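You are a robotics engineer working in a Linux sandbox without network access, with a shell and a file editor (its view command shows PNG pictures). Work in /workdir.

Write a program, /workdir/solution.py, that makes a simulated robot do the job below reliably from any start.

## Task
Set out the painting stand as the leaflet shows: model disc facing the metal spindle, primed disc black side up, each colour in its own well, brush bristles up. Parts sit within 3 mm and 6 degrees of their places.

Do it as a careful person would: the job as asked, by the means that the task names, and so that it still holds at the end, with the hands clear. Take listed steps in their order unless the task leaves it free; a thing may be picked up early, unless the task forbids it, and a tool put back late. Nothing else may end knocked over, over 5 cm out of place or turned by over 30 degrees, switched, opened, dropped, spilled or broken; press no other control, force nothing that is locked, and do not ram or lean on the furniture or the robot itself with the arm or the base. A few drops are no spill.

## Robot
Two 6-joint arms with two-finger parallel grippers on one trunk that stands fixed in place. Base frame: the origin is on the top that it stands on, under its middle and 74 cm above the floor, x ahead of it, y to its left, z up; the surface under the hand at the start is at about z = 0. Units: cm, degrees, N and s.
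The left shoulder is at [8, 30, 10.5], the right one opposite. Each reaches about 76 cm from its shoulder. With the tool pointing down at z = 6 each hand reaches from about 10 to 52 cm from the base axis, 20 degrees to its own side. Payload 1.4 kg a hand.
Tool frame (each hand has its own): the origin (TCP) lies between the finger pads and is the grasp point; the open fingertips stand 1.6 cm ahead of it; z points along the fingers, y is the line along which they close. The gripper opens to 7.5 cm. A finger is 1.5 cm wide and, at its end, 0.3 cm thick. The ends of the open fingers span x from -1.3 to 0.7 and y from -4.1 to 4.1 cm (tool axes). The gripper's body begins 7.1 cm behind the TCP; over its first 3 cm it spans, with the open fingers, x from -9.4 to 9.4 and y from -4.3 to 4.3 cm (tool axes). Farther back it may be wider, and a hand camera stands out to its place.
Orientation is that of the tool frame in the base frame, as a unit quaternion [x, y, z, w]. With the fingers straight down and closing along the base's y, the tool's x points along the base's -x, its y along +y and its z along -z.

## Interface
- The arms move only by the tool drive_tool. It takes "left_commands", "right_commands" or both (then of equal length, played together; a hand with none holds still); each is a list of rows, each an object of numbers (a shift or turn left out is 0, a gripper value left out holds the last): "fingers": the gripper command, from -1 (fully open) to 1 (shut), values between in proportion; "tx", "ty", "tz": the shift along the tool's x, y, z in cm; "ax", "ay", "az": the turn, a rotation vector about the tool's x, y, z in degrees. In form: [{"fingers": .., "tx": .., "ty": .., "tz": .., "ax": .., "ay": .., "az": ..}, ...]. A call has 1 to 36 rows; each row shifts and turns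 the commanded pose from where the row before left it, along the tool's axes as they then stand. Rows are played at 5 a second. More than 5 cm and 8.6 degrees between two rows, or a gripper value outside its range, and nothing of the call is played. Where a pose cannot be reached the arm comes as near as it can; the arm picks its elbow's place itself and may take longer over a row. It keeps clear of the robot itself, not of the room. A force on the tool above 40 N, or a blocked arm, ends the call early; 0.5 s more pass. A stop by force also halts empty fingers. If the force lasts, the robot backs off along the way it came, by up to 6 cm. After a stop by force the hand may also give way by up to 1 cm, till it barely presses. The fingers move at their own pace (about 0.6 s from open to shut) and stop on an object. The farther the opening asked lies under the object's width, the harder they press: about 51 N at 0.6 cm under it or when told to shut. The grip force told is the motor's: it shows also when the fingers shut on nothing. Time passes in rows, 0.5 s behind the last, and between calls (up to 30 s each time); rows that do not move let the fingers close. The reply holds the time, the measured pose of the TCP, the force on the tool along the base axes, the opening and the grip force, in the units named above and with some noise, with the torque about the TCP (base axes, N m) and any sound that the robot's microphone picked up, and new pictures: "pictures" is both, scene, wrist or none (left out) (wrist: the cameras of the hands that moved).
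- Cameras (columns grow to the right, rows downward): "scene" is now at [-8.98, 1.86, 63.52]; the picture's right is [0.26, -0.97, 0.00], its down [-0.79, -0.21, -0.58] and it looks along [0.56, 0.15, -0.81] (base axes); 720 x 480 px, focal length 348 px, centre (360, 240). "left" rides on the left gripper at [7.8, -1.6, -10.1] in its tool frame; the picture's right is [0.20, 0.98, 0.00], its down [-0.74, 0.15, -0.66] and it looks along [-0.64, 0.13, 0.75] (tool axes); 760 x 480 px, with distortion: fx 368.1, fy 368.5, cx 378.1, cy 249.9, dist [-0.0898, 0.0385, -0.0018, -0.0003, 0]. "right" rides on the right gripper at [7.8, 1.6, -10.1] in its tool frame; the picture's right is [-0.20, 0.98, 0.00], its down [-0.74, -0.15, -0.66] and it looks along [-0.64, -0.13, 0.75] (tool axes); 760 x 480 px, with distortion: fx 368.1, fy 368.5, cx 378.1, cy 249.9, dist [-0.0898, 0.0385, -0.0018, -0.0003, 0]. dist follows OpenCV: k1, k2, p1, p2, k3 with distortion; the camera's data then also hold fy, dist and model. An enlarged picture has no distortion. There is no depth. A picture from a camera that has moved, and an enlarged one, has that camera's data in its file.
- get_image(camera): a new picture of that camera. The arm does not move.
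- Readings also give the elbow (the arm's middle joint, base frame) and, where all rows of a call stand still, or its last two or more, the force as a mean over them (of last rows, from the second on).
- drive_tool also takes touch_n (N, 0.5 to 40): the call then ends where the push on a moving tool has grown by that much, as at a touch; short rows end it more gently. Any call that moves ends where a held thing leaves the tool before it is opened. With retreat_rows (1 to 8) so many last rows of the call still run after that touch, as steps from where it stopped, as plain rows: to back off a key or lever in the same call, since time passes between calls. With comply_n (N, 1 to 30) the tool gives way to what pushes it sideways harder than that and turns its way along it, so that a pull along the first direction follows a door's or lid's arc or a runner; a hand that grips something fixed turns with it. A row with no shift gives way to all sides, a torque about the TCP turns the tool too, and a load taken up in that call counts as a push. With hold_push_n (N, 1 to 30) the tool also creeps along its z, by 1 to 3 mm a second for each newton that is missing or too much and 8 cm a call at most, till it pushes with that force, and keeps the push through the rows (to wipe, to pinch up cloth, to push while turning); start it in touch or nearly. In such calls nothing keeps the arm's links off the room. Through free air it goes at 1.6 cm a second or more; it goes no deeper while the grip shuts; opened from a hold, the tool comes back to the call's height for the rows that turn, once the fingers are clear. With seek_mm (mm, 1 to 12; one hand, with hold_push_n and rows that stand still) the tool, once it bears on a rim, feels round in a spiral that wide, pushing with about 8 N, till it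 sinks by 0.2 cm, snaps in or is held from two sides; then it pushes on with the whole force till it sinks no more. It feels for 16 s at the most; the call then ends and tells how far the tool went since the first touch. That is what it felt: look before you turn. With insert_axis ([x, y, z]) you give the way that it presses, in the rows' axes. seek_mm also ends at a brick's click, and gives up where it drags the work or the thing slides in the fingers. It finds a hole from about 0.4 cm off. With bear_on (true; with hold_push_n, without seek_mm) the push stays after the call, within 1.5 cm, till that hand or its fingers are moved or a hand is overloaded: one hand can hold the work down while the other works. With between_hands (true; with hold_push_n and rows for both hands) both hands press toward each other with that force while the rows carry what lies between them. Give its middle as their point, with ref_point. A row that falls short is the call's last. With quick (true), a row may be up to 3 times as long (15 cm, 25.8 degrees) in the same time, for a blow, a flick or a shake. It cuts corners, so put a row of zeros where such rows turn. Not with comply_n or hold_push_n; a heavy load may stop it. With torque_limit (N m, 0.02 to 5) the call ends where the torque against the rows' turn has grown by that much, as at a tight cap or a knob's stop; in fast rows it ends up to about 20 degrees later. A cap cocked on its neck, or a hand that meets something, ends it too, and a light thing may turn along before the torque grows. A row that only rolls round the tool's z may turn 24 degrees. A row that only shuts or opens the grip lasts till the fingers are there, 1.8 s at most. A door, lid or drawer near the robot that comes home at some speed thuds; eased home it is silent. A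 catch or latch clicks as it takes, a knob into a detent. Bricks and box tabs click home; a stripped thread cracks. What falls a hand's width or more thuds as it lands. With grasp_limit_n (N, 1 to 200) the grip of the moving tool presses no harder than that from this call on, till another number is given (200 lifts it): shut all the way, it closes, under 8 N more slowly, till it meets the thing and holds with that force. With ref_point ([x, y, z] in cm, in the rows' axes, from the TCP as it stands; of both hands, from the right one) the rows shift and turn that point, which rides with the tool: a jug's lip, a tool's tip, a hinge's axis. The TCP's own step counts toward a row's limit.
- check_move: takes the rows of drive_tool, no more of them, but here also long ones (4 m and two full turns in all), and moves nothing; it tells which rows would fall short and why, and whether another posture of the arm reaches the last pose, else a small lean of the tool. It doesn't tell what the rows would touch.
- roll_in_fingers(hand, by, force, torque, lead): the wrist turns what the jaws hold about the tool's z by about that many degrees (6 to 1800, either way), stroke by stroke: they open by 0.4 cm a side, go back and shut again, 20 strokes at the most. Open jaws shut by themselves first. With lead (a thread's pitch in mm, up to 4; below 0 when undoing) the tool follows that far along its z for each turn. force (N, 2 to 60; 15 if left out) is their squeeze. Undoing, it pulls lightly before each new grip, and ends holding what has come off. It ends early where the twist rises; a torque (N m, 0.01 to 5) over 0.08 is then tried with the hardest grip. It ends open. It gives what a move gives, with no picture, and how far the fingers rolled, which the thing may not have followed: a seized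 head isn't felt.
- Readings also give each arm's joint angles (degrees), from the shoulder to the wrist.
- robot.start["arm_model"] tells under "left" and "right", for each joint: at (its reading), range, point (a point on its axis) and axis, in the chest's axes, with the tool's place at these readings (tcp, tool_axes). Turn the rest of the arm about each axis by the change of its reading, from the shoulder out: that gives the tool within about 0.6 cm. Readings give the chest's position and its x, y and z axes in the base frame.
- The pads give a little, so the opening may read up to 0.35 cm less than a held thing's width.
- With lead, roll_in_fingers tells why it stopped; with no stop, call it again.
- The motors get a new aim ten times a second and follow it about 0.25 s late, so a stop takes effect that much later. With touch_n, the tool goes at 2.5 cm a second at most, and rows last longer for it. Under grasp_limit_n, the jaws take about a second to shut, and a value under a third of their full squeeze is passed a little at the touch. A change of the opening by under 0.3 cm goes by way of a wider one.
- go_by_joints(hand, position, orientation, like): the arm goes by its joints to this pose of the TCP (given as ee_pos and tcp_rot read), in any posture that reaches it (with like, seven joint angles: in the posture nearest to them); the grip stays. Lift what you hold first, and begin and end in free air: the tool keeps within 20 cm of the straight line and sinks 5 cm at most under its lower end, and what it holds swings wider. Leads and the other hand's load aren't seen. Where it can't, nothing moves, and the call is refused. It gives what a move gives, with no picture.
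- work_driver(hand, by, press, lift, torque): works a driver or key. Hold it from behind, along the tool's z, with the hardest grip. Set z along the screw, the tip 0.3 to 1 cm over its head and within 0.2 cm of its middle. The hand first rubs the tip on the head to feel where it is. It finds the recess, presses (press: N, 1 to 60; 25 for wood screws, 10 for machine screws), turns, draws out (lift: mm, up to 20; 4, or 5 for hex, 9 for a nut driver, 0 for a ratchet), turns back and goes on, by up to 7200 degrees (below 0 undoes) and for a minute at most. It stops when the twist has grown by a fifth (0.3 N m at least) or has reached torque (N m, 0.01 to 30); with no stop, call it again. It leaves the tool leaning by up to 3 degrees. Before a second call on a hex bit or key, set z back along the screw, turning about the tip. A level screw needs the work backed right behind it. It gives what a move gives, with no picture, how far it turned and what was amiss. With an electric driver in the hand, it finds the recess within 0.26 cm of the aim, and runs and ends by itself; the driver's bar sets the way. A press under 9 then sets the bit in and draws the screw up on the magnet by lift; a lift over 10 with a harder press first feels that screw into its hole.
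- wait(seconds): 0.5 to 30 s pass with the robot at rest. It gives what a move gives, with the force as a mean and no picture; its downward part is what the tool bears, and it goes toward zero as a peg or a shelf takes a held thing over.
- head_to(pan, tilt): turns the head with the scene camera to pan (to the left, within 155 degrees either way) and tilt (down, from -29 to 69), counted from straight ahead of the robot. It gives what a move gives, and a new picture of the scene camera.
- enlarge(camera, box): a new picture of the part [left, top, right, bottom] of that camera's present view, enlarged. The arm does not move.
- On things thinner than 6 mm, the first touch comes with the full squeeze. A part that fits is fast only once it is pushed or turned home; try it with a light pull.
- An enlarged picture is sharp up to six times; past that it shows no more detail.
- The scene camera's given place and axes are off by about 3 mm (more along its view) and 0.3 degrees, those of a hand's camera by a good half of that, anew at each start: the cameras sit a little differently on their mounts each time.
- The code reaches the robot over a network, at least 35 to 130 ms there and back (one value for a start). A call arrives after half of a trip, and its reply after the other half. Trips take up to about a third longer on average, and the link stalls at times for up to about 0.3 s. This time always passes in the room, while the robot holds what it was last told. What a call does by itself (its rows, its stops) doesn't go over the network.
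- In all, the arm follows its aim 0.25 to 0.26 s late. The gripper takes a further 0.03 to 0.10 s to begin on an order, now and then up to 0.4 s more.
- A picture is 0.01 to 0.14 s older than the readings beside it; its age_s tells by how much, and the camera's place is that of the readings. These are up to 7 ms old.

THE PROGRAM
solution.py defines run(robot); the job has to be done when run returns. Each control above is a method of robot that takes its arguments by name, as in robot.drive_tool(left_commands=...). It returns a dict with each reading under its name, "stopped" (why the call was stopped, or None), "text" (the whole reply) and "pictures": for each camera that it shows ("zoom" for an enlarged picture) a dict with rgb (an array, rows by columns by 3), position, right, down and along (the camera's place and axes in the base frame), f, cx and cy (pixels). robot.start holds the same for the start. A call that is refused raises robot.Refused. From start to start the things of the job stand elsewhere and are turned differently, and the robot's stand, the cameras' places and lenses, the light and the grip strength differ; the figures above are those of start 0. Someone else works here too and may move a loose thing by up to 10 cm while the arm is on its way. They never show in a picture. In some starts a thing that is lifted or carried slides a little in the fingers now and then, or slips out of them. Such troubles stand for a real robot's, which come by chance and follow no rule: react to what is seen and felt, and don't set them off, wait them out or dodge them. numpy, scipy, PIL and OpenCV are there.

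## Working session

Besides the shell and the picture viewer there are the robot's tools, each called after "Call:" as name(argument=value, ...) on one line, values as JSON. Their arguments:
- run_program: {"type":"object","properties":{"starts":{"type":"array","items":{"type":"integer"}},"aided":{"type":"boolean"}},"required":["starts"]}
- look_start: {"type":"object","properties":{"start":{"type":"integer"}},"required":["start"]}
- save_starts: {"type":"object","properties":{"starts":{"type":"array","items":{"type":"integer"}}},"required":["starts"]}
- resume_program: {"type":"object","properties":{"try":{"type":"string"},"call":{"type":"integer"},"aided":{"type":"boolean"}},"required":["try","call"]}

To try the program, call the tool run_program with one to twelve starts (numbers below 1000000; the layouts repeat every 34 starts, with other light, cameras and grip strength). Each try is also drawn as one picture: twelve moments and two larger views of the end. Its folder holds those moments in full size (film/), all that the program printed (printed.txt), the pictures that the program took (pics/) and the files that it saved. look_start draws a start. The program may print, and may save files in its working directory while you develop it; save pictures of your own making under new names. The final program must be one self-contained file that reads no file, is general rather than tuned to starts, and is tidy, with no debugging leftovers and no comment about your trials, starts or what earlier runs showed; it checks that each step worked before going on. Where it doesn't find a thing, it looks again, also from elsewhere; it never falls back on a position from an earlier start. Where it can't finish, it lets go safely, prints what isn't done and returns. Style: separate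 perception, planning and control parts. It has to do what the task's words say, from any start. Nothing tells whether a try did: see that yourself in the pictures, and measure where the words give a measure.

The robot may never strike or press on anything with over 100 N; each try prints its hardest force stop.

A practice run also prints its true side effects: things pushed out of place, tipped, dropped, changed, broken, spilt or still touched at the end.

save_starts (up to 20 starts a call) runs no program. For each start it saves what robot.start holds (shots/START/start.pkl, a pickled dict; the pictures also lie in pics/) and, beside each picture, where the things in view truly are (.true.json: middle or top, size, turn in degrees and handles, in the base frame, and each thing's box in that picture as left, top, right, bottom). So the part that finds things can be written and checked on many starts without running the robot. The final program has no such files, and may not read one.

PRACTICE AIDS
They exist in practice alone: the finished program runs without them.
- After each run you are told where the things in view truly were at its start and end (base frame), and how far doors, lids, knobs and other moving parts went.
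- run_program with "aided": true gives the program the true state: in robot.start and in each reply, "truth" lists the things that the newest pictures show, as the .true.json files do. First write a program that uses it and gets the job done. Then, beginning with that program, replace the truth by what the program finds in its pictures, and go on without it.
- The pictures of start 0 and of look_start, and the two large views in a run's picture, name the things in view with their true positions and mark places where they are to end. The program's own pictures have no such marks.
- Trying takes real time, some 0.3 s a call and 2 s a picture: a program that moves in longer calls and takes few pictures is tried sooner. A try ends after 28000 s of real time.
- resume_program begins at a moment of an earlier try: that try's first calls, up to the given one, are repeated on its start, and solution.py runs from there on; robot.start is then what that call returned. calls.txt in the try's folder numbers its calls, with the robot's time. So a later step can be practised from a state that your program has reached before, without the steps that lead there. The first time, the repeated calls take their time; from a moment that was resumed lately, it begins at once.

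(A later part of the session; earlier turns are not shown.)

```bash
cd /workdir && cat src/f_planning.py
```

```text
# ======================================================================================
# Planning
# ======================================================================================
# A hold is the tool's pose in a part's axes. A stop is a hand with a hold on the part at a pose;
# where the other hand takes the part over there, it names that hand's hold as its partner.

Stop = namedtuple('Stop', 'cost hand pose hold partner', defaults=[None] * 4)
NO_WAY = Stop(np.inf)
OTHER_HAND = {'left': 'right', 'right': 'left'}
SPINS = turn(Z, np.arange(24) * 15 * DEG)
FINE_SPINS = turn(Z, np.arange(72) * 5 * DEG)
JOINT_LEVERS = np.array([40, 40, 35, 22, 18, 10])
TRAVEL_MARGIN = 1.3
BERTH = 1.4  # So far an arm keeps from the robot's other links, where it can, lest the robot stop it.
PARKED = np.array([0, -35, 105, 20, 0, 0]) * DEG
SHUNNED = 6.0  # So far an arm keeps from a posture at which it was stopped before.
SET_DOWN_COST, HAND_OVER_COST, CROWDING_COST, BALKED_COST, ASKEW_COST = 3.0, 5.0, 12.0, 15.0, 30.0
AWKWARD_COST = 7.0


def axial_holds(tilts, heights, short=0.0):
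    return [(shift(z=height) @ turn(Y, np.pi - tilt * DEG) @ shift(z=-short), min(abs(tilt), 60) ** 2 / 1600)
            for tilt in tilts for height in heights]


def rim_holds(radius):
    return [(shift(radius) @ turn(Z, slant * DEG) @ turn(Y, -np.pi / 2) @ turn(Z, side * np.pi / 2), slant ** 2 / 2000)
            for slant in range(-45, 46, 15) for side in (1, -1)]


def tip_holds(tilts, heights):
    """Holds with the very ends of the fingers, for a thin rod that lies on the table."""
    return [(hold, 1.0) for tilt in tilts
            for hold, _ in axial_holds([tilt], heights, 1.42 + 0.32 * abs(np.tan((tilt - 90) * DEG)))]


def pinch_holds():
    """Holds on a disc that lies flat, on either side: one fingertip in its hole and one at its rim."""
    return [(side @ shift(0, 3.28, -1.78) @ turn(Z, way), 0.0) for side in (SAME, END_OVER_END) for way in (0, np.pi)]


def spun(*free_steps):
    """Ways to sit that differ by a spin, of which only some match the leaflet."""
    return [(spin, ASKEW_COST * (step not in free_steps)) for step, spin in enumerate(SPINS)]


# Holds and ways to sit, each with a cost; the width between the fingers and their opening round it;
# how deep the part sits in its place, how high it must rise to come free and how high it is lifted
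# where there is room; how far the open hand backs off; how far the part's middle is above its foot;
# its weight in N; how far the fingertips go on to touch the table; and the spins to try.
Handling = namedtuple('Handling', 'holds sittings width opening depth rise lift back_off foot weight sink spins',
                      defaults=[0.0, SPINS])
ANY_SPIN = spun(*range(len(SPINS)))
JAR_HANDLING = Handling(
    axial_holds(range(-30, 51, 10), [1.25]) + axial_holds((-90, -75, -60, -42, 55, 65, 75, 90), [0.9], 0.4)
    + axial_holds((-115, -100, -85, -70, -55, 90, 105, 120, 132), [-1.2], 0.4),
    [(spin, 0.0) for spin in FINE_SPINS],
    2 * JAR_RADIUS, 5.7, STAND_TOP - WELL_FLOOR, 2.5, 5.5, 5.5, JAR_HALF, 0.75)
HANDLING = {
    MODEL_DISC: Handling(rim_holds(4.3), spun(0), 0.12, 3.2, 1.7, 3.2, 3.2, 3.8, DISC_RADIUS, 0.15),
    PRIMED_DISC: Handling(
        rim_holds(4.85),
        ANY_SPIN + [(shift(z=0.2) @ way @ turn(X, 4 * DEG) @ spin, 1.0) for way in SPINS[::3] for spin in SPINS],
        0.12, 3.2, 1.25, 3.2, 3.2, 3.6, 0.0, 0.15),
    'brush': Handling([(hold, 0.0) for hold, _ in axial_holds([*range(-120, -29, 15), *range(30, 121, 15)], (-3, 0, 2.5))],
                      spun(0, 12), 0.85, 3.6, 2.2, 3.6, 3.6, 4.5, BRUSH_HALF, 0.08),
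    **dict.fromkeys(WELLS, JAR_HANDLING)}
# How a part is taken that has fallen so that none of its usual holds is free.
FALLEN = {
    **{disc: HANDLING[disc]._replace(holds=pinch_holds(), sittings=[], width=5.44, opening=6.25, sink=0.5)
       for disc in (MODEL_DISC, PRIMED_DISC)},
    'brush': HANDLING['brush']._replace(holds=tip_holds((-120, -90, -60, 45, 60, 90, 120), (-3, 0, 2.5)), sink=0.4),
    **dict.fromkeys(WELLS, JAR_HANDLING._replace(holds=axial_holds(range(150, 231, 20), [-1.4])))}
# How a jar is taken where there is little room.
CRAMPED = JAR_HANDLING._replace(
    holds=[(hold @ turn(X, slant * DEG), cost + 1.5 + abs(slant) / 4)
           for hold, cost in axial_holds(range(-35, 61, 10), [1.25]) + axial_holds(range(-35, 31, 5), [2.3])
           for slant in (0, 5, -5, 10, -10)],
    opening=5.0, spins=FINE_SPINS)


def cheapest(stops):
    return min(stops, key=lambda stop: stop.cost, default=NO_WAY)


def batches(stack, size):
    return np.array_split(stack, len(stack) // size + 1)


def strain(joints):
    """A cost for postures near the joints' limits; beyond them it is infinite."""
    room = joint_room(joints)
    return np.where(room.min(-1) > 0, np.exp(-np.abs(room) / (12 * DEG)).sum(-1), np.inf)


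def random_postures(count):
    return np.random.default_rng(0).uniform(JOINT_LOW, JOINT_HIGH, (count, 6))


def joint_distances(joints, others):
    """Roughly how far the arm moves between each posture of a stack and each of the others."""
    return norm((joints[..., None, :] - np.reshape(others, (-1, 6))) * JOINT_LEVERS)


class Space:
    """What one arm, with its fingers so far open and with a load, has to keep clear of."""

    def __init__(self, arm, room, obstacles, other_arm, opening, load=None):
        self.model, self.balked = arm.calibration, arm.balked
        self.room, self.obstacles, self.other_arm = room, obstacles, other_arm
        self.hand = Balls.join([hand_body(arm.hand, opening)] + ([load] if load else []))
        self.guards = Balls.join([FOOT_GUARDS, UPPER_BODY.at(links(OTHER_HAND[arm.hand], PARKED)[0])])

    def body(self, joints):
        frames = self.model.links(joints)
        return Balls.join([arm_body(frames), self.hand.at(frames[3])])

    def gaps(self, joints):
        """For a stack of postures: each sphere's distance from things and from the arms, and the least it needs."""
        body = self.body(joints)
        shoulder, upper, hand = 2, len(UPPER_BODY.radii) + 5, len(self.hand.radii)
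        centres, radii = body.centres[:, shoulder:], body.radii[shoulder:]
        things = np.min([-self.room.distance(centres)] + [thing.distance(centres) for thing in self.obstacles], 0)
        arms = self.other_arm.distance(centres)
        own = Balls(body.centres[:, :upper], body.radii[:upper]).distance(centres[:, -hand:])
        arms[:, -hand:] = np.minimum(arms[:, -hand:], np.minimum(own, self.guarded(joints)) + UPPER_BODY_EXCESS)
        return things - radii - 100 * ~steerable(joints)[:, None], arms - radii, 0.15 + 0.25 * np.minimum(radii, 2)

    def guarded(self, joints):
        """The distances of the hand's spheres from the upper arms and feet, as the robot reckons them from its readings."""
        upper, _, _, tool = links(self.model.hand, joints)
        centres = carry(tool, self.hand.centres)
        return np.minimum(UPPER_BODY.at(upper).distance(centres), self.guards.distance(centres))

    def slacks(self, joints):
        gaps = map(self.gaps, batches(joints, 100))
        return np.vstack([np.minimum(things, arms - BERTH) - needs for things, arms, needs in gaps])

    def slack(self, joints):
        return self.slacks(joints).min(-1)

    def tightness(self, joints):
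        """A cost for coming close to things or to the arms; too close, it is infinite."""
        things, arms, needs = self.gaps(joints)
        ratio, crowding = (things / needs).min(-1), np.maximum(BERTH + needs - arms, 0).max(-1)
        return np.where((ratio > 1) & (arms.min(-1) > 0), 3 / np.maximum(ratio, 1) + CROWDING_COST * crowding, np.inf)

    def path(self, start, goal, margin=TRAVEL_MARGIN):
        """Postures that lead to the goal, from a lazily checked roadmap, or None. The margin tapers at the ends."""
        ends, rng = np.array([start, goal]), np.random.default_rng(len(self.balked))
        at_ends = np.minimum(self.slacks(ends) - 0.15, 0)
        shunned = np.minimum(joint_distances(ends, self.balked).min(0) - 0.1, SHUNNED)

        def clear(joints):
            least = np.minimum(margin, (at_ends + 0.15 * joint_distances(joints, ends)[..., None]).min(1))
            return (self.slacks(joints) > least).all(1) & (joint_distances(joints, self.balked) > shunned).all(1)

        for count in (0, 120, 400):
            share = np.clip(rng.uniform(-0.2, 1.2, (count, 1)), 0, 1)
            nodes = start + share * (goal - start) + rng.normal(size=(count, 6)) * rng.uniform(2, 18, (count, 1)) / JOINT_LEVERS
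            nodes = np.vstack([ends, np.clip(nodes, JOINT_LOW, JOINT_HIGH)])
            nodes = nodes[clear(nodes)]
            lengths, checked = norm((nodes[:, None] - nodes) * JOINT_LEVERS) + 2, set()
            for _ in range(4 * count + 2):
                onward = dijkstra(lengths, indices=1, return_predecessors=True)[1]
                route = [0]
                while route[-1] > 1 or len(route) == 1:
                    route.append(onward[route[-1]])
                if route[-1] < 0:
                    break
                a, b = next((leg for leg in zip(route, route[1:]) if leg not in checked), (None, None))
                if a is None:
                    return nodes[route]
                checked.add((a, b))
                if not clear(np.linspace(nodes[a], nodes[b], int(lengths[a, b] / 1.2) + 2)).all():
                    lengths[a, b] = lengths[b, a] = 0
        return None


def lookouts(space, target, margin):
    """Postures from which the hand's camera has a good view of a place, the nearest first."""
    joints = random_postures(150000)
    joints = joints[joint_room(joints).min(1) > 4 * DEG]
    cameras = space.model.links(joints)[3] @ space.model.mount
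    sight = (inv(cameras) @ target)[:, :3, 3]
    good = (unit(sight) @ unit(np.array([0, -0.3, 1])) > 0.92) & (cameras[:, Z, 3] > 0.55 * norm(sight))
    joints, far = joints[good], norm(sight[good])
    free = space.slack(joints) > margin
    return joints[free][np.argsort(far[free])]


def peephole(space, spot):
    """A posture from which the hand's camera sees a spot and what is round it, or None."""
    for joints in lookouts(space, shift(*spot), 3.5):
        eye = (space.model.links(joints)[3] @ space.model.mount)[:3, 3]
        if norm(eye - spot) > 24 and not any(solid.hides(eye, spot[None], -0.5)[0] for solid in space.obstacles):
            return joints
    return None


def lowest_posture(space, shape, hold):
    """The posture that brings a held part lowest onto a free spot of the table."""
    tools = space.model.links(random_postures(150000))[3]
    tools = tools[(np.abs(tools[:, :3, 3] - (28, 0, 5)) < (14, 24, 8)).all(1)]
    part = shape.balls.at(tools @ inv(hold))
    tools[:, Z, 3] -= (part.centres[..., Z] - part.radii).min(1) - 0.4
    joints = space.model.joints_for(tools)
    return joints[np.argmin((tools @ inv(hold))[:, Z, 3] + 0.1 * strain(joints) - 100 * np.minimum(space.slack(joints), 0))]


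def most_telling(calibration, postures):
    slopes = calibration.camera_slopes(postures)[1]
    return np.linalg.slogdet(slopes @ calibration.cov @ np.swapaxes(slopes, 1, 2) + 2 * calibration.PLAY)[1].argmax()


class Router:
    """Finds how one part gets to its place: directly, by way of the table, or from hand to hand."""

    def __init__(self, world, arms, name, handling, avoid):
        """The handling is that of the first hand. Tool poses like those to avoid cost more."""
        self.world, self.name, self.shape, self.handling, self.avoid = world, name, SHAPES[name], handling, avoid
        self.spaces = {hand: Space(arm, world.room, world.obstacles([name]), arms[OTHER_HAND[hand]].body(PARKED),
                                   handling.opening) for hand, arm in arms.items()}
        self.holds = [(hold, cost) for hold, cost in handling.holds
                      if all(palm_body(hand).at(hold).gap(self.shape.balls) > 0.3 for hand in SIDES)]
        self.onward = self if handling is HANDLING[name] else Router(world, arms, name, HANDLING[name], avoid)
        self.known_finishes = {}

    def costs(self, hand, tools, lift):
        """What it costs to take or to put the part, for a stack of tool poses."""
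        space, back = self.spaces[hand], self.handling.back_off
        stages = [tools, tools @ shift(z=-back / 2), tools @ shift(z=-back), shift(z=lift) @ tools]
        postures = space.model.joints_for(np.array(stages))
        costs, tightness = strain(postures).max(0), np.zeros(len(tools))
        for joints in postures:
            left = np.isfinite(costs + tightness)
            if left.any():
                tightness[left] = np.maximum(tightness[left], space.tightness(joints[left]))
        looking_up = 1 + (tools @ space.model.mount)[:, Z, Z]
        costs += BALKED_COST * (joint_distances(postures, space.balked) < SHUNNED).any(0).sum(-1)
        return costs + tightness + 0.7 * looking_up + sum(2 * close(tool, tools, 2, 30) for tool in self.avoid)

    def takes(self, pose, any_spin):
        """The ways to take the part, the cheapest first; where its spin doesn't matter, one for each hold."""
        holds, stops = np.array([self.handling.spins @ hold for hold, _ in self.holds]), []
        for hand in SIDES:
            table = [self.costs(hand, pose @ batch, self.handling.rise) for batch in batches(holds.reshape(-1, 4, 4), 700)]
            for row, costs, (_, extra) in zip(holds, np.concatenate(table).reshape(len(holds), -1), self.holds):
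                stops += [Stop(costs[i] + extra, hand, pose, row[i])
                          for i in np.argsort(costs)[:1 if any_spin else None] if np.isfinite(costs[i])]
        return sorted(stops, key=lambda stop: stop.cost)

    def put(self, hand, hold, options):
        if not options:
            return NO_WAY
        poses, extras = (np.array(column) for column in zip(*options))
        costs = self.costs(hand, poses @ hold, self.handling.lift) + extras
        return Stop(costs.min(), hand, poses[costs.argmin()], hold)

    def finish(self, hand, hold):
        key = hand, *np.round(hold[Z] if self.spins_freely else hold.ravel(), 3)
        if key not in self.known_finishes or self.shape is DISC:
            goal = self.world.goal(self.name)
            self.known_finishes[key] = self.put(hand, hold, [(goal @ way, cost) for way, cost in self.handling.sittings])
        return self.known_finishes[key]

    def direct(self, stops):
        """Of these ways to take the part, the best from which the same hand puts it in its place."""
        return cheapest(stop._replace(cost=stop.cost + self.finish(stop.hand, stop.hold).cost) for stop in stops)

    @cached_property
    def spins_freely(self):
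        return max((cost for _, cost in self.handling.sittings), default=np.inf) < ASKEW_COST

    @cached_property
    def resting_places(self):
        """Free places where a jar can be stood, each with the cost of going on from there."""
        spots = TABLE_GRID[::3, ::3].reshape(-1, 3)
        spots = spots[(np.abs(spots[:, X] - 28) < 20) & (self.world.room.distance(spots + 30 * UP) < -20)]
        spots[:, Z] = [self.world.floor_at(spot) for spot in spots]
        room = np.min([solid.distance(spots + 4.5 * UP) for solid in self.world.obstacles([self.name])], 0)
        order = np.argsort(norm(spots - (24, 0, 0)) - 4 * np.minimum(room, 7))
        places = []
        for spot in spots[order][room[order] > 4.4]:
            level = all(self.world.floor_at(point) == spot[Z] <= BOARD_TOP for point in spot + ring(3, 0, 2)[0])
            if len(places) < 14 and level and all(norm(spot - pose[:3, 3]) > 6 for pose, _ in places):
                pose = shift(*spot + JAR_HALF * UP)
                places.append((pose, SET_DOWN_COST + self.onward.direct(self.onward.takes(pose, True)).cost))
        return [(pose @ spin, cost) for pose, cost in places if np.isfinite(cost) for spin in SPINS]

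    def one_handed(self, hand, hold, limit=np.inf):
        direct = self.finish(hand, hold)
        if self.name not in WELLS or min(direct.cost, limit) < SET_DOWN_COST + 4:
            return direct
        return cheapest([direct, self.put(hand, hold, self.resting_places)])

    @cached_property
    def meetings(self):
        """For each hand: free postures between the arms, and the tool's poses there."""
        joints, result = random_postures(60000), {}
        for hand, space in self.spaces.items():
            tools = space.model.links(joints)[3]
            near = np.flatnonzero((np.abs(tools[:, :3, 3] - (30, 0, 24)) < (18, 16, 10)).all(1))
            near = near[space.slack(joints[near]) > 2]
            result[hand] = joints[near], tools[near]
        return result

    @cached_property
    def take_overs(self):
        """For each hand: all holds, and what it costs to go on with each."""
        result = {}
        for hand in SIDES:
            onward = []
            for hold, extra in self.holds:
                costs = [self.one_handed(hand, spin @ hold).cost for spin in SPINS[:1 if self.spins_freely else None]]
                onward += [(spin @ hold, extra + cost) for spin, cost in zip(SPINS, np.resize(costs, len(SPINS)))]
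            result[hand] = [np.array(column) for column in zip(*onward)]
        return result

    def hand_over(self, hand, hold):
        giver, taker = self.spaces[hand], self.onward.spaces[OTHER_HAND[hand]]
        (joints, tools), (holds, onward) = self.meetings[hand], self.onward.take_overs[OTHER_HAND[hand]]
        holds, onward = holds[np.isfinite(onward)], onward[np.isfinite(onward)]
        giver_shut = hand_body(hand, self.handling.width).at(hold)
        taker_shut = hand_body(OTHER_HAND[hand], self.onward.handling.width).at(holds)
        gaps = np.min([[taker.hand.at(holds @ back).gap(giver_shut), taker_shut.gap(giver.hand.at(hold @ back)),
                        taker_shut.gap(giver_shut)] for back in (SAME, shift(z=-3))], (0, 1))
        onward = np.where(gaps > 0.25, onward + 2 / np.maximum(gaps, 0.25) ** 2, np.inf)
        best = np.argsort(onward)[:min(60, np.isfinite(onward).sum())]
        poses, backed = tools @ inv(hold), shift(z=-self.handling.back_off)
        giving, taking = giver.model.joints_for(tools @ backed), taker.model.joints_for(poses[:, None] @ holds[best])
        costs = (np.maximum(strain(joints), strain(giving)) + 0.04 * poses[:, Z, 3])[:, None] + strain(taking) + onward[best]
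        for i, j in zip(*np.unravel_index(np.argsort(costs, None)[:min(400, np.isfinite(costs).sum())], costs.shape)):
            mine = np.array([joints[i], joints[i], giving[i]])
            theirs = np.array([taker.model.joints_for(poses[i] @ holds[best[j]] @ backed), taking[i, j], taking[i, j]])
            part = self.shape.balls.at(poses[i])
            if (np.isfinite(strain(theirs)).all() and min(giver.slack(mine).min(), taker.slack(theirs).min()) > 1.5
                    and min(part.gap(solid) for solid in giver.obstacles) > 3
                    and arm_body(giver.model.links(mine)).gap(taker.body(theirs)).min() > 2.5
                    and arm_body(taker.model.links(theirs)).gap(giver.body(mine)).min() > 2.5):
                return Stop(HAND_OVER_COST + costs[i, j], hand, poses[i], hold, holds[best[j]])
        return NO_WAY

    def next_stop(self, hand, hold, limit=np.inf):
        """Where a hand that holds the part takes it. Ways that cannot beat the limit are not looked for."""
        alone = self.one_handed(hand, hold, limit)
        if min(alone.cost, limit) < HAND_OVER_COST + 5:
            return alone
        return cheapest([alone, self.hand_over(hand, hold)])

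    def first_stop(self):
        """How the part is best picked up."""
        stops = self.takes(self.world.poses[self.name], self.spins_freely)
        best = self.direct(stops)
        for rank, stop in enumerate(stops[:60]):
            if rank < 8 or best.cost > ASKEW_COST:
                onward = self.next_stop(stop.hand, stop.hold, best.cost - stop.cost)
                best = cheapest([best, stop._replace(cost=stop.cost + onward.cost)])
        return best


def plan_pick_up(world, arms, name, avoid):
    """The first stop for a part, and its handling. Each handling is tried if the best cost so far is that high."""
    best, chosen = NO_WAY, None
    for handling, cost in ((HANDLING[name], 0), (CRAMPED, AWKWARD_COST), (FALLEN[name], np.inf)):
        if best.cost >= cost and (name in WELLS or handling is not CRAMPED):
            stop = Router(world, arms, name, handling, avoid).first_stop()
            if stop.cost < best.cost:
                best, chosen = stop, handling
    return best, chosen
```

```bash
cd /workdir && cat src/g_control.py; cat tail.py; cat drop.py; cat build.py
```

```text
# ======================================================================================
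# Control
# ======================================================================================

ROW_KEYS = ('tx', 'ty', 'tz', 'ax', 'ay', 'az')
ROWS_PER_CALL = 36
MOST_TRIM = 0.6 * DEG


class Setback(Exception):
    """A step did not work out. The job looks again and goes on from what it finds."""


class Balk(Setback):
    """An arm was stopped, or did not get to where it was sent."""


class DeadEnd(Setback):
    """Trying again would not help, as things stand."""


class Arm:
    """One arm: its readings, what it holds, and its moves. Tool poses are true ones, in the world's axes."""

    def __init__(self, robot, hand):
        self.robot, self.hand = robot, hand
        self.joints = self.width = self.part = self.hold = self.handling = None
        self.balked = []
        self.read(robot.start)
        self.command = tool_pose(hand, self.joints)
        self.calibration = Calibration(hand, inv(self.command) @ camera_pose(robot.start['pictures'][hand]))
        # Near the present posture, the trim makes up for where the joints come to rest, and the drift
        # for what the calibration misses.
        self.trim, self.drift = np.zeros(6), SAME

    def read(self, reply):
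        pose = shift(*reply[f'{self.hand}_ee_pos'])
        pose[:3, :3] = Rotation.from_quat(reply[f'{self.hand}_tcp_rot']).as_matrix()
        self.joints, self.width = joints_for(self.hand, pose), reply[f'{self.hand}_width']

    @property
    def tool(self):
        return self.drift @ self.calibration.links(self.joints)[3]

    @property
    def part_pose(self):
        return self.tool @ inv(self.hold)

    def body(self, joints=None):
        """The arm as it stands, or in another posture."""
        frames = self.calibration.links(self.joints if joints is None else joints)
        return Balls.join([arm_body(frames), hand_body(self.hand, self.width).at(self.drift @ frames[3])])

    def load(self):
        """The solids of the part in the fingers."""
        return [solid.at(self.part_pose) for solid in SHAPES[self.part].solids] if self.part else []

    def joints_for(self, tool):
        return self.calibration.joints_for(inv(self.drift) @ tool)

    def send(self, rows, command, posture, tolerance):
        """Plays rows that end at the command, and checks that the arm has come about to the posture."""
        try:
            reply = self.robot.drive_tool(**{f'{self.hand}_commands': rows})
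        except self.robot.Refused as refusal:
            raise Balk(f'a move was refused: {refusal}') from refusal
        self.read(reply)
        self.command = command
        cut_short = reply['stopped'] or 'out of reach' in reply['text']
        arrived = close(tool_pose(self.hand, posture), tool_pose(self.hand, self.joints), 0.6 if cut_short else tolerance, 7)
        if cut_short or not arrived:
            self.hold_still(reply)
        if self.part and (self.width < self.handling.width - 0.5 or 'left the tool' in reply['text']):
            lost, self.part = self.part, None
            raise Setback(f'the {lost} slipped out of the fingers')
        if reply['stopped'] or not arrived:
            raise Balk(reply['stopped'] or f'the {self.hand} arm fell short')

    def hold_still(self, reply):
        """Commands the measured pose, so that it is known where the next rows start."""
        self.command, self.trim = tool_pose(self.hand, self.joints), np.zeros(6)
        with suppress(self.robot.Refused):
            self.read(self.robot.go_by_joints(
                hand=self.hand, position=self.command[:3, 3].tolist(), like=reply[f'{self.hand}_joint angles'],
                orientation=Rotation.from_matrix(self.command[:3, :3]).as_quat().tolist()))

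    def play(self, postures, tolerance=2.5):
        """Goes through the postures, one in each row, leading the joints by their friction and their sag."""
        lead = JOINT_TRAIL * np.tanh(np.diff([self.joints, *postures], axis=0) / (0.04 * DEG)) + self.trim
        lead -= sag(self.hand, postures, self.handling.weight if self.part else 0)
        poses = tool_pose(self.hand, np.clip(postures + lead, JOINT_LOW - 1.4 * DEG, JOINT_HIGH + 1.4 * DEG))
        for chunk in np.array_split(range(len(poses)), np.ceil(len(poses) / ROWS_PER_CALL)):
            steps = between(np.array([self.command, *poses[chunk[:-1]]]), poses[chunk]) / np.repeat([1, DEG], 3)
            try:
                self.send([dict(zip(ROW_KEYS, step)) for step in steps.tolist()], poses[chunk[-1]], postures[chunk[-1]], tolerance)
            except Balk:
                self.balked.append(postures[:self.reached(postures) + 2][-1])
                raise

    def reached(self, postures):
        return joint_distances(self.joints, postures).argmin()

    def follow(self, path):
        """Goes through the postures of a path, starting and ending gently. Where it is stopped, it backs off."""
        self.trim, self.drift = np.zeros(6), SAME
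        fine = np.vstack([np.linspace(a, b, 300) for a, b in zip([self.joints, *path], path)])
        poses = tool_pose(self.hand, fine)
        distances, angles = apart(poses[:-1], poses[1:])
        swings = np.abs(np.diff(fine, axis=0)).max(1)
        progress = np.r_[0, np.cumsum(np.max([distances / (2.0 if self.part else 3.5), angles / (7 * DEG), swings / (8 * DEG)], 0))]
        paces = np.r_[0.3, 0.6, np.ones(int(progress[-1])), 0.5, 0.2, 0]
        marks = np.cumsum(paces) / paces.sum() * progress[-1]
        postures = np.transpose([np.interp(marks, progress, joint) for joint in fine.T])
        try:
            self.play(postures, 1.2)
        except Balk:
            self.play(postures[self.reached(postures)::-1][:6])
            raise

    def glide(self, tool, pace=1.0):
        """Moves the tool along a straight line, by at most the pace in each row."""
        step = between(self.tool, tool)
        count = int(max(norm(step[:3]), norm(step[3:]) / (3 * DEG)) / pace) + 1
        self.play(self.joints_for(self.tool @ twist(np.linspace(step / count, step, count))))

    def settle(self, tool, tolerance, pace=1.0, point=SAME):
        """Glides there, and trims until a point that rides on the tool is within the tolerance."""
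        for _ in range(4):
            self.glide(tool, pace)
            miss = apart(self.tool @ point, tool @ point)[0]
            if miss < tolerance:
                return
            self.trim = np.clip(self.trim + (self.joints_for(tool) - self.joints) / 2, -MOST_TRIM, MOST_TRIM)
        if miss > 0.5:
            raise Setback(f'the {self.hand} hand does not get to its aim')

    def fingers_to(self, opening):
        self.send([{'fingers': 1 - 2 * opening / FULL_OPENING}] * 2, self.command, self.joints, 2.5)

    def release(self):
        """Takes the strain off the joints, so that the hand doesn't spring, and opens the fingers."""
        self.part, self.trim = None, np.zeros(6)
        self.glide(self.tool)
        self.fingers_to(self.handling.opening)
import time as _t, pickle as _pk, traceback as _tb
np.set_printoptions(precision=2,suppress=True,linewidth=200)
_print=print
def print(*a,**k):
    if k or not str(a[0]).startswith('Setback'): _print(*a,**k)
_S=dict(n=0,t=0,depth=0,k=0,truth={},now={},t0=_t.time(),im={}); _F=open('log.txt','w')
_N={'painting stand':'stand','model flower disc':MODEL_DISC,'primed black disc':PRIMED_DISC,'blue flat brush':'brush',**{c+' paint jar':c for c in WELLS}}
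def _log(*a): print(f"{_S['n']:3d} {_S['t']:4.0f}"+' '*_S['depth'],' '.join(' '.join(map(str,a)).split()).replace('[ ','[').replace(' ]',']'),file=_F,flush=True)
class _Robot:
    def __init__(s,r): s.r=r; s.start=r.start; s.Refused=r.Refused
    def __getattr__(s,m):
        def f(**k):
            if _t.time()-_S['t0']>2400: raise SystemError('dev time cap')
            try: r=getattr(s.r,m)(**k)
            except s.Refused as e: _log('REPLY refused',m,e); raise
            _S['n']+=1; _S['t']=r.get('t',_S['t']); _S['last']=r
            x=[l for l in r.get('text','').split('\n') if not l.startswith(('left_','right_','chest','head','truth','t:','left joints','right joints'))]
            if x and m in('drive_tool','go_by_joints'): _log('REPLY',m,x)
            for t in r.get('truth') or []:
                n=_N.get(t['name'],t['name']); o=_S['truth'].get(n); c=_S['now'][n]=np.r_[t['centre'],t['tilt']/20]
                _S.setdefault('yaw',{})[n]=t['yaw']; held=any(a.part==n for a in _S['job'].arms.values())
                if o is not None and norm(o-c)>.15 and not held: _log('truth',n,t['centre'],t['yaw'],t['tilt'])
                if o is None or norm(o-c)>.15: _S['truth'][n]=c
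            return r
        return f
def _err(a):
    w=_S['job'].world.poses
    if a.part in _S['now'] and 'stand' in w: return ['TRUE-est',_S['now'][a.part][:3]-a.part_pose[:3,3]-(_S['now']['stand'][:3]-w['stand'][:3,3])*[1,1,0],'tilt %.0f/%.0f'%(_S['now'][a.part][3]*20,np.arccos(a.part_pose[2,2])/DEG)]
    return []
def _wrap(cls,name,before=None,after=None):
    o=getattr(cls,name)
    def f(*a,**k):
        if before: _log(name,*before(*a,**k))
        _S['depth']+=1
        try: r=o(*a,**k)
        except Setback as e:
            if not hasattr(e,'told'): e.told=1; _log('SETBACK',e)
            raise
        finally: _S['depth']-=1
        if after: _log(name,'->',*after(r,*a,**k))
        return r
    setattr(cls,name,f)
def _tw(a,b): return between(a,b)/np.repeat([1,DEG],3)
def _stop(r,*a,**k): return [f'{r.cost:.1f}',r.hand,'' if r.pose is None else r.pose[:3,3],'handover'*(r.partner is not None)]
def _snap(s):
    _pk.dump(('snap',_S['n'],dict(poses=s.world.poses,missed=s.world.missed,room=vars(s.world.room),avoid=s.avoid,arms={h:{**{k:v for k,v in vars(a).items() if k not in('robot','calibration','handling')},'fallen':a.part and a.handling is FALLEN[a.part],'cal':vars(a.calibration)} for h,a in s.arms.items()})),_L); return ''
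_wrap(Job,'step_toward_place'); _wrap(Job,'travel'); _wrap(Job,'prepare',lambda s:[_S.update(job=s) or ''])
_wrap(Job,'pick_up',lambda s,n:[n,f"======== real {_t.time()-_S['t0']:.0f}",_snap(s)]); _wrap(Job,'calibrate',None,lambda r,s,a:[a.hand,(a.calibration.values/a.calibration.SIZES).round(1)])
_wrap(Job,'straighten',lambda s,n:[n,'========',_snap(s)]); _wrap(Job,'carry_on',lambda s,a:[_snap(s)]); _wrap(Job,'lay_aside',lambda s,a:[])
_ot=Job.thread
def _thr(a,p):
    r=_ot(a,p); _log('THREAD',int(np.argmin([norm((m@p-r)[:3,3]) for m in AIMS]))); return r
Job.thread=staticmethod(_thr)
_wrap(Job,'grip',lambda s,n,h,st,*b:[st.hand,'CRAMPED'*(h is CRAMPED),'FALLEN'*(h is FALLEN[n]),round(st.hold[2,1]/DEG)],lambda r,s,n,h,st,*b:['width',s.arms[st.hand].width]); _wrap(Job,'put_down',lambda s,a,b:_stop(b)); _wrap(Job,'hand_over',lambda s,a,b:_stop(b))
_wrap(Job,'measure_hold',lambda s,a,*b:[_S.update(h=a.hold) or '',a.width],lambda r,s,a,*b:['slid',_tw(SAME,inv(a.hold)@_S['h']),'drift',(a.tool-inv(a.drift)@a.tool)[:3,3]]+_err(a))
_wrap(Router,'first_stop',None,_stop); _wrap(Surveyor,'survey',None,lambda r,s,*a,**k:['missing',r])
_wrap(Surveyor,'find',None,lambda r,s,n,*a:[n]+([s.world.poses[n][:3,3],s.world.poses[n][:3,2]]+(['off',(inv(s.world.goal(n))@s.world.poses[n])[:3,3]] if n in PARTS and 'stand' in s.world.poses and apart(s.world.goal(n),s.world.poses[n])[0]<3 else []) if n in s.world.poses else [None]))
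_wrap(Arm,'follow',None,lambda r,a,p:[a.hand,len(p),np.degrees(a.joints).round().astype(int),'lag',(tool_pose(a.hand,a.joints)-tool_pose(a.hand,p[-1]))[:3,3],a.width])
_wrap(Arm,'glide',None,lambda r,a,t,*b:[t[:3,3],'err',(a.tool-t)[:3,3],f'{apart(a.tool,t)[1]/DEG:.1f}',a.width]+_err(a)); _wrap(Arm,'release',lambda a:[]); _wrap(Job,'look_by_hand',lambda s,n,p:[n,p])
_oloc=locate
def locate(view,shape,seeds,cov,solids=()):
    r=_oloc(view,shape,seeds,cov,solids); n=[k for k,v in SHAPES.items() if v is shape][0]; _S['k']+=1
    _log(f"loc{_S['k']} {dict(blue='jar').get(n,n).split()[-1]} {'hand' if view.distortion is not None else 'head'} q {r.quality:.2f} sh {r.shown:.2f} obj %.2f %.1f cam %.2f %.1f"%tuple(np.r_[apart(seeds[0],r.pose),apart(view.pose,r.camera)]/[1,DEG,1,DEG]))
    key=hash(view.rgb[::7,::7].tobytes())
    if key not in _S['im']: _S['im'][key]=1; _pk.dump(('im',key,cv2.imencode('.jpg',view.rgb[:,:,::-1],[1,93,cv2.IMWRITE_JPEG_SAMPLING_FACTOR,cv2.IMWRITE_JPEG_SAMPLING_FACTOR_444])[1]),_L)
    _pk.dump(('loc',_S['k'],dict(im=key,pic=dict(f=view.focal[0],fy=view.focal[1],cx=view.centre[0]+.5,cy=view.centre[1]+.5,dist=view.distortion),pose=view.pose,cov=view.cov,cover=[vars(b) for b in view.cover],seeds=np.array(seeds),prior=cov,solids=[vars(b) for b in solids],shape=n,result=tuple(r))),_L); _L.flush()
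    return r
_L=open('locs.pkl','wb'); _orun=run
def run(robot):
    try: _orun(_Robot(robot))
    except Exception: _log('CRASH',_tb.format_exc()); raise
    if 'stand' in _S['now']:
        T=inv(shift(*_S['now']['stand'][:2])@turn(Z,_S['yaw']['stand']*DEG))
        _log('FINAL',*[f"{n[:3]} {norm(carry(T,_S['now'][n][None,:3])[0]-PARTS[n][1][:3,3]):.2f}/{_S['now'][n][3]*20:.0f}" for n in PARTS if n in _S['now']],'spin',_S['yaw'].get('brush',0)-_S['yaw']['stand'])
    _log('END real',round(_t.time()-_S['t0']),'cpu',round(_t.process_time()))
# dev only: opens the fingers in mid-travel once for some parts
_of=Arm.follow; _D={}
def _follow(a,path):
    if 'rng' not in _D:
        r=_D['rng']=np.random.default_rng(int(abs(a.robot.start['pictures']['scene']['position'][0])*1e4))
        _D['todo']={[MODEL_DISC,PRIMED_DISC][r.integers(2)],'brush',*r.choice(list(WELLS),2,replace=False)}
    if a.part in _D['todo']:
        _D['todo'].discard(a.part)
        fine=np.vstack([np.linspace(p,q,50) for p,q in zip([a.joints,*path],path)]); k=int(len(fine)*_D['rng'].uniform(.03,.8))
        _of(a,np.array([*path[:k//50],fine[k]])); lost=a.part; _log('SETBACK DROP',lost,a.part_pose[:3,3].round()); a.part=None
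        a.fingers_to(a.handling.opening); a.fingers_to(0); e=Setback('dropped'); e.told=1; raise e
    _of(a,path)
Arm.follow=_follow
"""build.py [tail.py ...] -> solution.py (src parts + optional dev tails); also writes lib.py (parts only)."""
import glob,sys
src='\n\n'.join(open(f).read() for f in sorted(glob.glob('/workdir/src/*.py')))
open('/workdir/lib.py','w').write(src)
if sys.argv[1:]!=['lib']: open('/workdir/solution.py','w').write(src+''.join('\n\n'+open(f).read() for f in sys.argv[1:]))
```

```bash
cd /workdir && cat src/c_things.py; cat t8.py
```

```text
# ======================================================================================
# The things' models
# ======================================================================================
# An edge source is a function of the eye's place that gives points on visible edges, and the
# edges' directions there.


def lathe(profile, step, centre=(0, 0), creases=(), bare=()):
    """Outline of a body of revolution. The profile lists (radius, z) with the body on its left;
    rings named in creases show wherever they face the eye, and those in bare never do."""
    profile, centre = np.array(profile, float), np.r_[centre, 0]
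    slopes = unit(np.diff(profile, axis=0))
    normals = np.c_[slopes[:, 1], -slopes[:, 0]]

    def edges(eye):
        eye = eye - centre
        far, bearing = max(np.hypot(eye[0], eye[1]), 1e-6), np.arctan2(eye[1], eye[0])
        found = [np.zeros((0, 6))]
        for i, (radius, z) in enumerate(profile[:-1]):
            if i > 0 and i not in bare:
                points, ways = ring(radius, z, step)
                sight = np.c_[points[:, :2] @ eye[:2] / radius - radius, eye[2] - points[:, 2]]
                before, after = sight @ normals[i - 1] > 0, sight @ normals[i] > 0
                found.append(np.c_[points, ways][before | after if i in creases else before != after])
            count = int(norm(profile[i + 1] - profile[i]) / step)
            cosine = (radius - normals[i, 1] * (eye[2] - z) / (normals[i, 0] + 1e-9)) / far
            if count and normals[i, 0] > 0 and abs(cosine) < 1:
                line = np.linspace(profile[i], profile[i + 1], 2 * count + 1)[1::2]
                for angle in (bearing - np.arccos(cosine), bearing + np.arccos(cosine)):
                    plane = np.array([[np.cos(angle), np.sin(angle), 0], UP])
                    found.append(np.c_[line @ plane, np.tile(slopes[i] @ plane, (count, 1))])
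        found = np.concatenate(found)
        return found[:, :3] + centre, found[:, 3:]
    return edges


def ring(radius, z, step):
    angles = np.linspace(0, 2 * np.pi, max(12, int(2 * np.pi * radius / step)), endpoint=False)
    c, s = np.cos(angles), np.sin(angles)
    return np.c_[radius * c, radius * s, np.full(len(c), z)], np.c_[-s, c, 0 * c]


def line(start, end, step, facing=None):
    start, end = np.array(start, float), np.array(end, float)
    points = np.linspace(start, end, 2 * max(2, int(norm(end - start) / step)) + 1)[1::2]
    ways = np.tile(unit(end - start), (len(points), 1))

    def edges(eye):
        count = len(points) if facing is None or unit(eye - start) @ facing > 0.1 else 0
        return points[:count], ways[:count]
    return edges


def slab(x, y, bottom, top, half_x, half_y, corner, step):
    """The straight edges of a block with rounded corners."""
    sources = []
    for out, half_out, half_on in (((1, 0, 0), half_x, half_y), ((0, 1, 0), half_y, half_x)):
        for out in (np.array(out), -np.array(out)):
            on = np.cross(UP, out) * (half_on - corner)
            for z, facing in ((top, None), (bottom, out)):
                middle = np.array([x, y, z]) + out * half_out
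                sources.append(line(middle - on, middle + on, step, facing))
    return sources


def well(x, y, radius, rim, floor):
    """A round pit: its rim and what shows of its floor's edge."""
    points, ways = ring(radius, 0, 0.42)

    def edges(eye):
        sight = eye - (points + (x, y, floor))
        shows = norm((points + sight * (rim - floor) / sight[:, 2:])[:, :2]) < radius - 0.3
        return (np.vstack([points + (x, y, rim), points[shows] + (x, y, floor)]), np.vstack([ways, ways[shows]]))
    return edges


class Shape:
    """A kind of thing: its edges, the solids that fill it, and spheres for when it is carried."""

    def __init__(self, sources, solids, balls=None, own_cover=()):
        self.sources, self.solids, self.balls, self.own_cover = sources, solids, balls, own_cover

    def edges(self, eye):
        points, ways = (np.concatenate(column) for column in zip(*(source(eye) for source in self.sources)))
        shows = np.ones(len(points), bool)
        for solid in self.own_cover:
            shows &= ~solid.hides(eye, points, 0.15) | (solid.distance(points) < 0.2)
        return points[shows], ways[shows]


# The stand: origin under its middle, x toward the wells, y toward the slot.
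STAND_TOP, WELL_FLOOR, PLATE_TOP, PIN_TOP = 2.77, 1.37, 8.49, 9.85
SPINDLE, SLOT, BRUSH_HOLE = (-7.8, -2.8), (-8.4, 7.4), (0.4, 4.5)
WELLS = {'white': (5.8, 6.4), 'blue': (12.4, 6.4), 'green': (5.8, 0.0), 'violet': (12.4, 0.0),
         'red': (5.8, -6.4), 'yellow': (12.4, -6.4)}
SPINDLE_SOLIDS = [block(*SPINDLE, STAND_TOP, 4.2, 2.25), block(*SPINDLE, 4.2, 7.8, 1.1),
                  block(*SPINDLE, 7.8, PLATE_TOP, 2.7), block(*SPINDLE, PLATE_TOP, PIN_TOP, 0.7)]
STAND = Shape(
    slab(0, 0, 0.17, STAND_TOP, 16, 9.8, 1.5, 0.6)
    + [well(x, y, 2.09, 2.66, WELL_FLOOR) for x, y in WELLS.values()] + [well(*BRUSH_HOLE, 0.48, 2.68, 0)]
    + [line((SLOT[X] - 4.2, y, 2.72), (SLOT[X] + 4.2, y, 2.72), 0.5) for y in (SLOT[Y] - 0.16, SLOT[Y] + 0.16)]
    + [line((x, SLOT[Y] - 0.08, 2.72), (x, SLOT[Y] + 0.08, 2.72), 1) for x in (SLOT[X] - 4.48, SLOT[X] + 4.48)]
    + [lathe([(0, 7.79), (2.7, 7.79), (2.7, PLATE_TOP), (0, PLATE_TOP)], 0.4, SPINDLE, creases=[2], bare=[1])],
    [block(0, 0, 0, STAND_TOP, 16, 9.8)] + SPINDLE_SOLIDS, own_cover=SPINDLE_SOLIDS)

# The board with the brush's block, the discs' holder, and the leaflet (origin at its lower edge).
BOARD_TOP, BLOCK = 0.9, (-3.6, 7.8)
BLOCK_SOLID = block(*BLOCK, BOARD_TOP, 3.5, 2, 2)
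BOARD = Shape(slab(0, 0, 0, BOARD_TOP, 10.5, 10.5, 1, 0.8) + slab(*BLOCK, BOARD_TOP, 3.5, 2, 2, 0.6, 0.4),
              [block(0, 0, 0, BOARD_TOP, 10.5, 10.5), BLOCK_SOLID], own_cover=[BLOCK_SOLID])
HOLDER_SLOTS = (-3.5, 3.5)
HOLDER = Shape(slab(0, 0, 0, 3.2, 6.5, 7, 0.8, 0.5), [block(0, 0, 0, 3.2, 6.5, 7)],
               own_cover=[Solid(shift(0, y, 7) @ turn(X, 90 * DEG), (6, 6, 0.4), True) for y in HOLDER_SLOTS])
SHEET = turn(X, 62 * DEG)
LEAFLET = Shape(
    [line(*carry(SHEET, np.array([(*a, 0), (*b, 0)])), 1.2)
     for x0, y0, x1, y1 in ((-21, 0.1, 21, 30.3), (4.5, 1.3, 15.7, 8.2), (-20.1, 9.7, 20.1, 18.5))
     for a, b in (((x0, y0), (x1, y0)), ((x0, y1), (x1, y1)), ((x0, y0), (x0, y1)), ((x1, y0), (x1, y1)))],
    [Solid(SHEET @ shift(0, 15, -0.3), (21, 15, 0.4)), block(0, 13, 0, 12, 19, 6.5), block(0, 9.6, 0, 1, 21, 9.6)])
TOP_VIEW_PANEL = SHEET @ shift(10.1, 4.75)

# The parts: origin in the middle, z toward a jar's lid, a disc's painted face or the bristles.
JAR_RADIUS, JAR_HALF = 2.0, 2.3
JAR = Shape(
    [lathe([(0, -2.3), (1.78, -2.3), (1.975, -1.93), (1.975, 1.1), (1.99, 2.05), (1.925, 2.31), (0, 2.31)],
           0.22, creases=[1, 3, 5], bare=[4])],
    [block(0, 0, -JAR_HALF, JAR_HALF, JAR_RADIUS)],
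    Balls(np.vstack([ring(1.3, z, 1)[0][::2] for z in (-1.6, 0, 1.6)]), 0.8))
LABELLED_JAR = Shape(
    JAR.sources + [lathe([(1.975, z - 0.01), (1.975, z), (1.975, z + 0.01)], 0.33, creases=[1]) for z in (-1.31, 0.53)],
    JAR.solids, JAR.balls)
DISC_RADIUS = 6.0
DISC = Shape([lathe([(0, -0.03), (5.975, -0.03), (5.975, 0.03), (0, 0.03)], 0.25)],
             [block(0, 0, -0.07, 0.07, DISC_RADIUS)],
             Balls(np.vstack([ring(5.7, 0, 1.3)[0], ring(3, 0, 2)[0]]), 0.3))
BRUSH_HALF = 8.75
BRUSH = Shape(
    [lathe([(0, -8.75), (0.3, -8.75), (0.42, -8.45), (0.425, 2.3), (0.37, 3.85), (0.38, 5.2)], 0.2, creases=[4])]
    + [line((x, 0, 6.3), (x, 0, 8.7), 0.3) for x in (-0.54, 0.54)] + [line((-0.4, 0, 8.75), (0.4, 0, 8.75), 0.2)],
    [block(0, 0, -BRUSH_HALF, BRUSH_HALF, 0.45)], Balls.row((0, 0, -8.3), (0, 0, 8.3), 0.5, 18))

# The parts in the leaflet's order, each with its shape and its place on the stand.
MODEL_DISC, PRIMED_DISC = 'model disc', 'primed disc'
PARTS = {MODEL_DISC: (DISC, shift(*SLOT, 6.9) @ turn(X, 90 * DEG)),
         PRIMED_DISC: (DISC, shift(*SPINDLE, PLATE_TOP + 0.06)),
         **{colour: (JAR if colour == 'white' else LABELLED_JAR, shift(x, y, WELL_FLOOR + JAR_HALF))
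            for colour, (x, y) in WELLS.items()},
         'brush': (BRUSH, shift(*BRUSH_HOLE, 0.6 + BRUSH_HALF))}
FLOORS = ('stand', 'board', 'holder')
SHAPES = {'stand': STAND, 'board': BOARD, 'leaflet': LEAFLET, 'holder': HOLDER,
          **{name: shape for name, (shape, _) in PARTS.items()}}


class World:
    """The poses of the things that are not in a hand: of those found, and the last ones of those missed.
    Refuted poses are those at which a hand has looked in vain."""

    def __init__(self):
        self.poses, self.missed, self.refuted, self.room = {}, {}, [], None

    def miss(self, names):
        self.missed.update({name: self.poses.pop(name) for name in names if name in self.poses})

    def put(self, name, pose):
        """Notes a thing's pose. The parts that sit in the stand go with it."""
        before = self.missed.pop(name, pose)
        for poses, part in product((self.poses, self.missed), PARTS if name == 'stand' else ()):
            if part in poses and apart(poses[part], before @ PARTS[part][1])[0] < 1:
                poses[part] = pose @ inv(before) @ poses[part]
        self.poses[name] = pose

    def fence_in(self):
        """Walls may stand anywhere beyond the things of the job, so the arms keep to a box round those."""
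        places = np.array([pose[:3, 3] for pose in self.poses.values()])
        behind_leaflet = carry(self.poses['leaflet'], np.array([(-21, 19.3, 0), (21, 19.3, 0)]))
        low = np.array([-35, min(-42, places[:, Y].min() - 26), 0])
        high = np.array([max(*behind_leaflet[:, X], *places[:, X] + 7), max(42, places[:, Y].max() + 26), 75])
        self.room = Solid(shift(*(low + high) / 2), (high - low) / 2)

    def solids(self, without=()):
        return ROBOT_FIXED + [solid.at(pose) for name, pose in self.poses.items() if name not in without
                              for solid in SHAPES[name].solids]

    def obstacles(self, without=()):
        """The solids, with those of the missed things, which may only be hidden."""
        return self.solids(without) + [solid.at(pose) for name, pose in self.missed.items() for solid in SHAPES[name].solids]

    def goal(self, name):
        return self.poses['stand'] @ PARTS[name][1]

    def floor_at(self, point):
        """The height of what a part would rest on there."""
        if 'stand' in self.poses and any(norm(self.goal(colour)[:2, 3] - point[:2]) < 1.2 for colour in WELLS):
            return WELL_FLOOR
        slabs = [SHAPES[name].solids[0].at(self.poses[name]) for name in FLOORS if name in self.poses]
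        return max([2 * one.half[Z] for one in slabs if one.distance(np.r_[point[:2], 0.5]) < 0], default=0.0)
"""t8.py FILTER..: offline finder + planner on the dropped-part cases (drops.pkl); FILTER = start or name prefix or start:name"""
from t5 import *
import re
def picmap(d):
    calls=[int(l.split()[0]) for l in open(d+'/calls.txt') if re.search('get_image|enlarge|head_to',l)]
    fs=sorted(glob.glob(d+'/pics/*.png'),key=lambda f:int(f.split('/')[-1].split('_')[0]))[3:]
    return list(zip(calls,fs))
def setup(c):
    P=[(k,f) for k,f in picmap(c.get('dir') or f"runs/015_start{c['s']}") if k>c['n']]; i=next(i for i,(k,f) in enumerate(P) if 'scene' in f)
    zs=[]
    for k,f in P[i+1:]:
        if 'zoom' not in f: break
        zs.append(loadpic(f))
    W=World(); W.poses=dict(c['poses']); W.poses.pop(c['name'],None); W.room=Solid(**c['room'])
    for h in SIDES: arms[h].calibration.values=c['cal'][h]
    S=Surveyor(FakeRobot(loadpic(P[i][1]),zs),W,arms.values()); F=S.take_overview(); v=S.overview
    s=locate(v,STAND,[W.poses['stand']],FIXED,W.solids(['stand'])); S.correction=inv(v.pose)@s.camera; S.cov=spread(.02,.02)
    return W,S,S.take_overview()
if __name__=='__main__':
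  ims=[]; found={}
  for c in pickle.load(open('drops.pkl','rb')):
    if c['true'][2]>20 or not any(a in(str(c['s']),c['name'][:3],f"{c['s']}:{c['name'][:3]}",'all') for a in sys.argv[1:]): continue
    W,S,F=setup(c); t0=time.time(); n=c['name']; s=F.find(n); t1=time.time(); o=''
    if s:
        W.poses[n]=s.pose; v=S.close_up(n,[s.pose]); ims.append(show(v,SHAPES[n],s,W.solids([n])))
        pickle.dump((W.poses,c),open(f"v/case_{c['s']}_{n[:3]}.pkl",'wb'))
        if 'plan' in sys.argv:
            a,hd=plan_pick_up(W,arms,n,[]); o=f'{a.cost:.0f} {a.hand} '+'FALLEN'*(hd is FALLEN[n])+'CRAMPED'*(hd is CRAMPED)
    print(c['s'],n[:6],c['true'],s and f'err {s.pose[:3,3]-c["true"][:3]} tilt {np.arccos(s.pose[2,2])/DEG:.0f} q {s.quality:.2f} sh {s.shown:.2f}',o,f'{t1-t0:.0f}s {time.time()-t1:.0f}s',flush=True)
  if ims: mont(ims,'v/m.png',4,.5)
```

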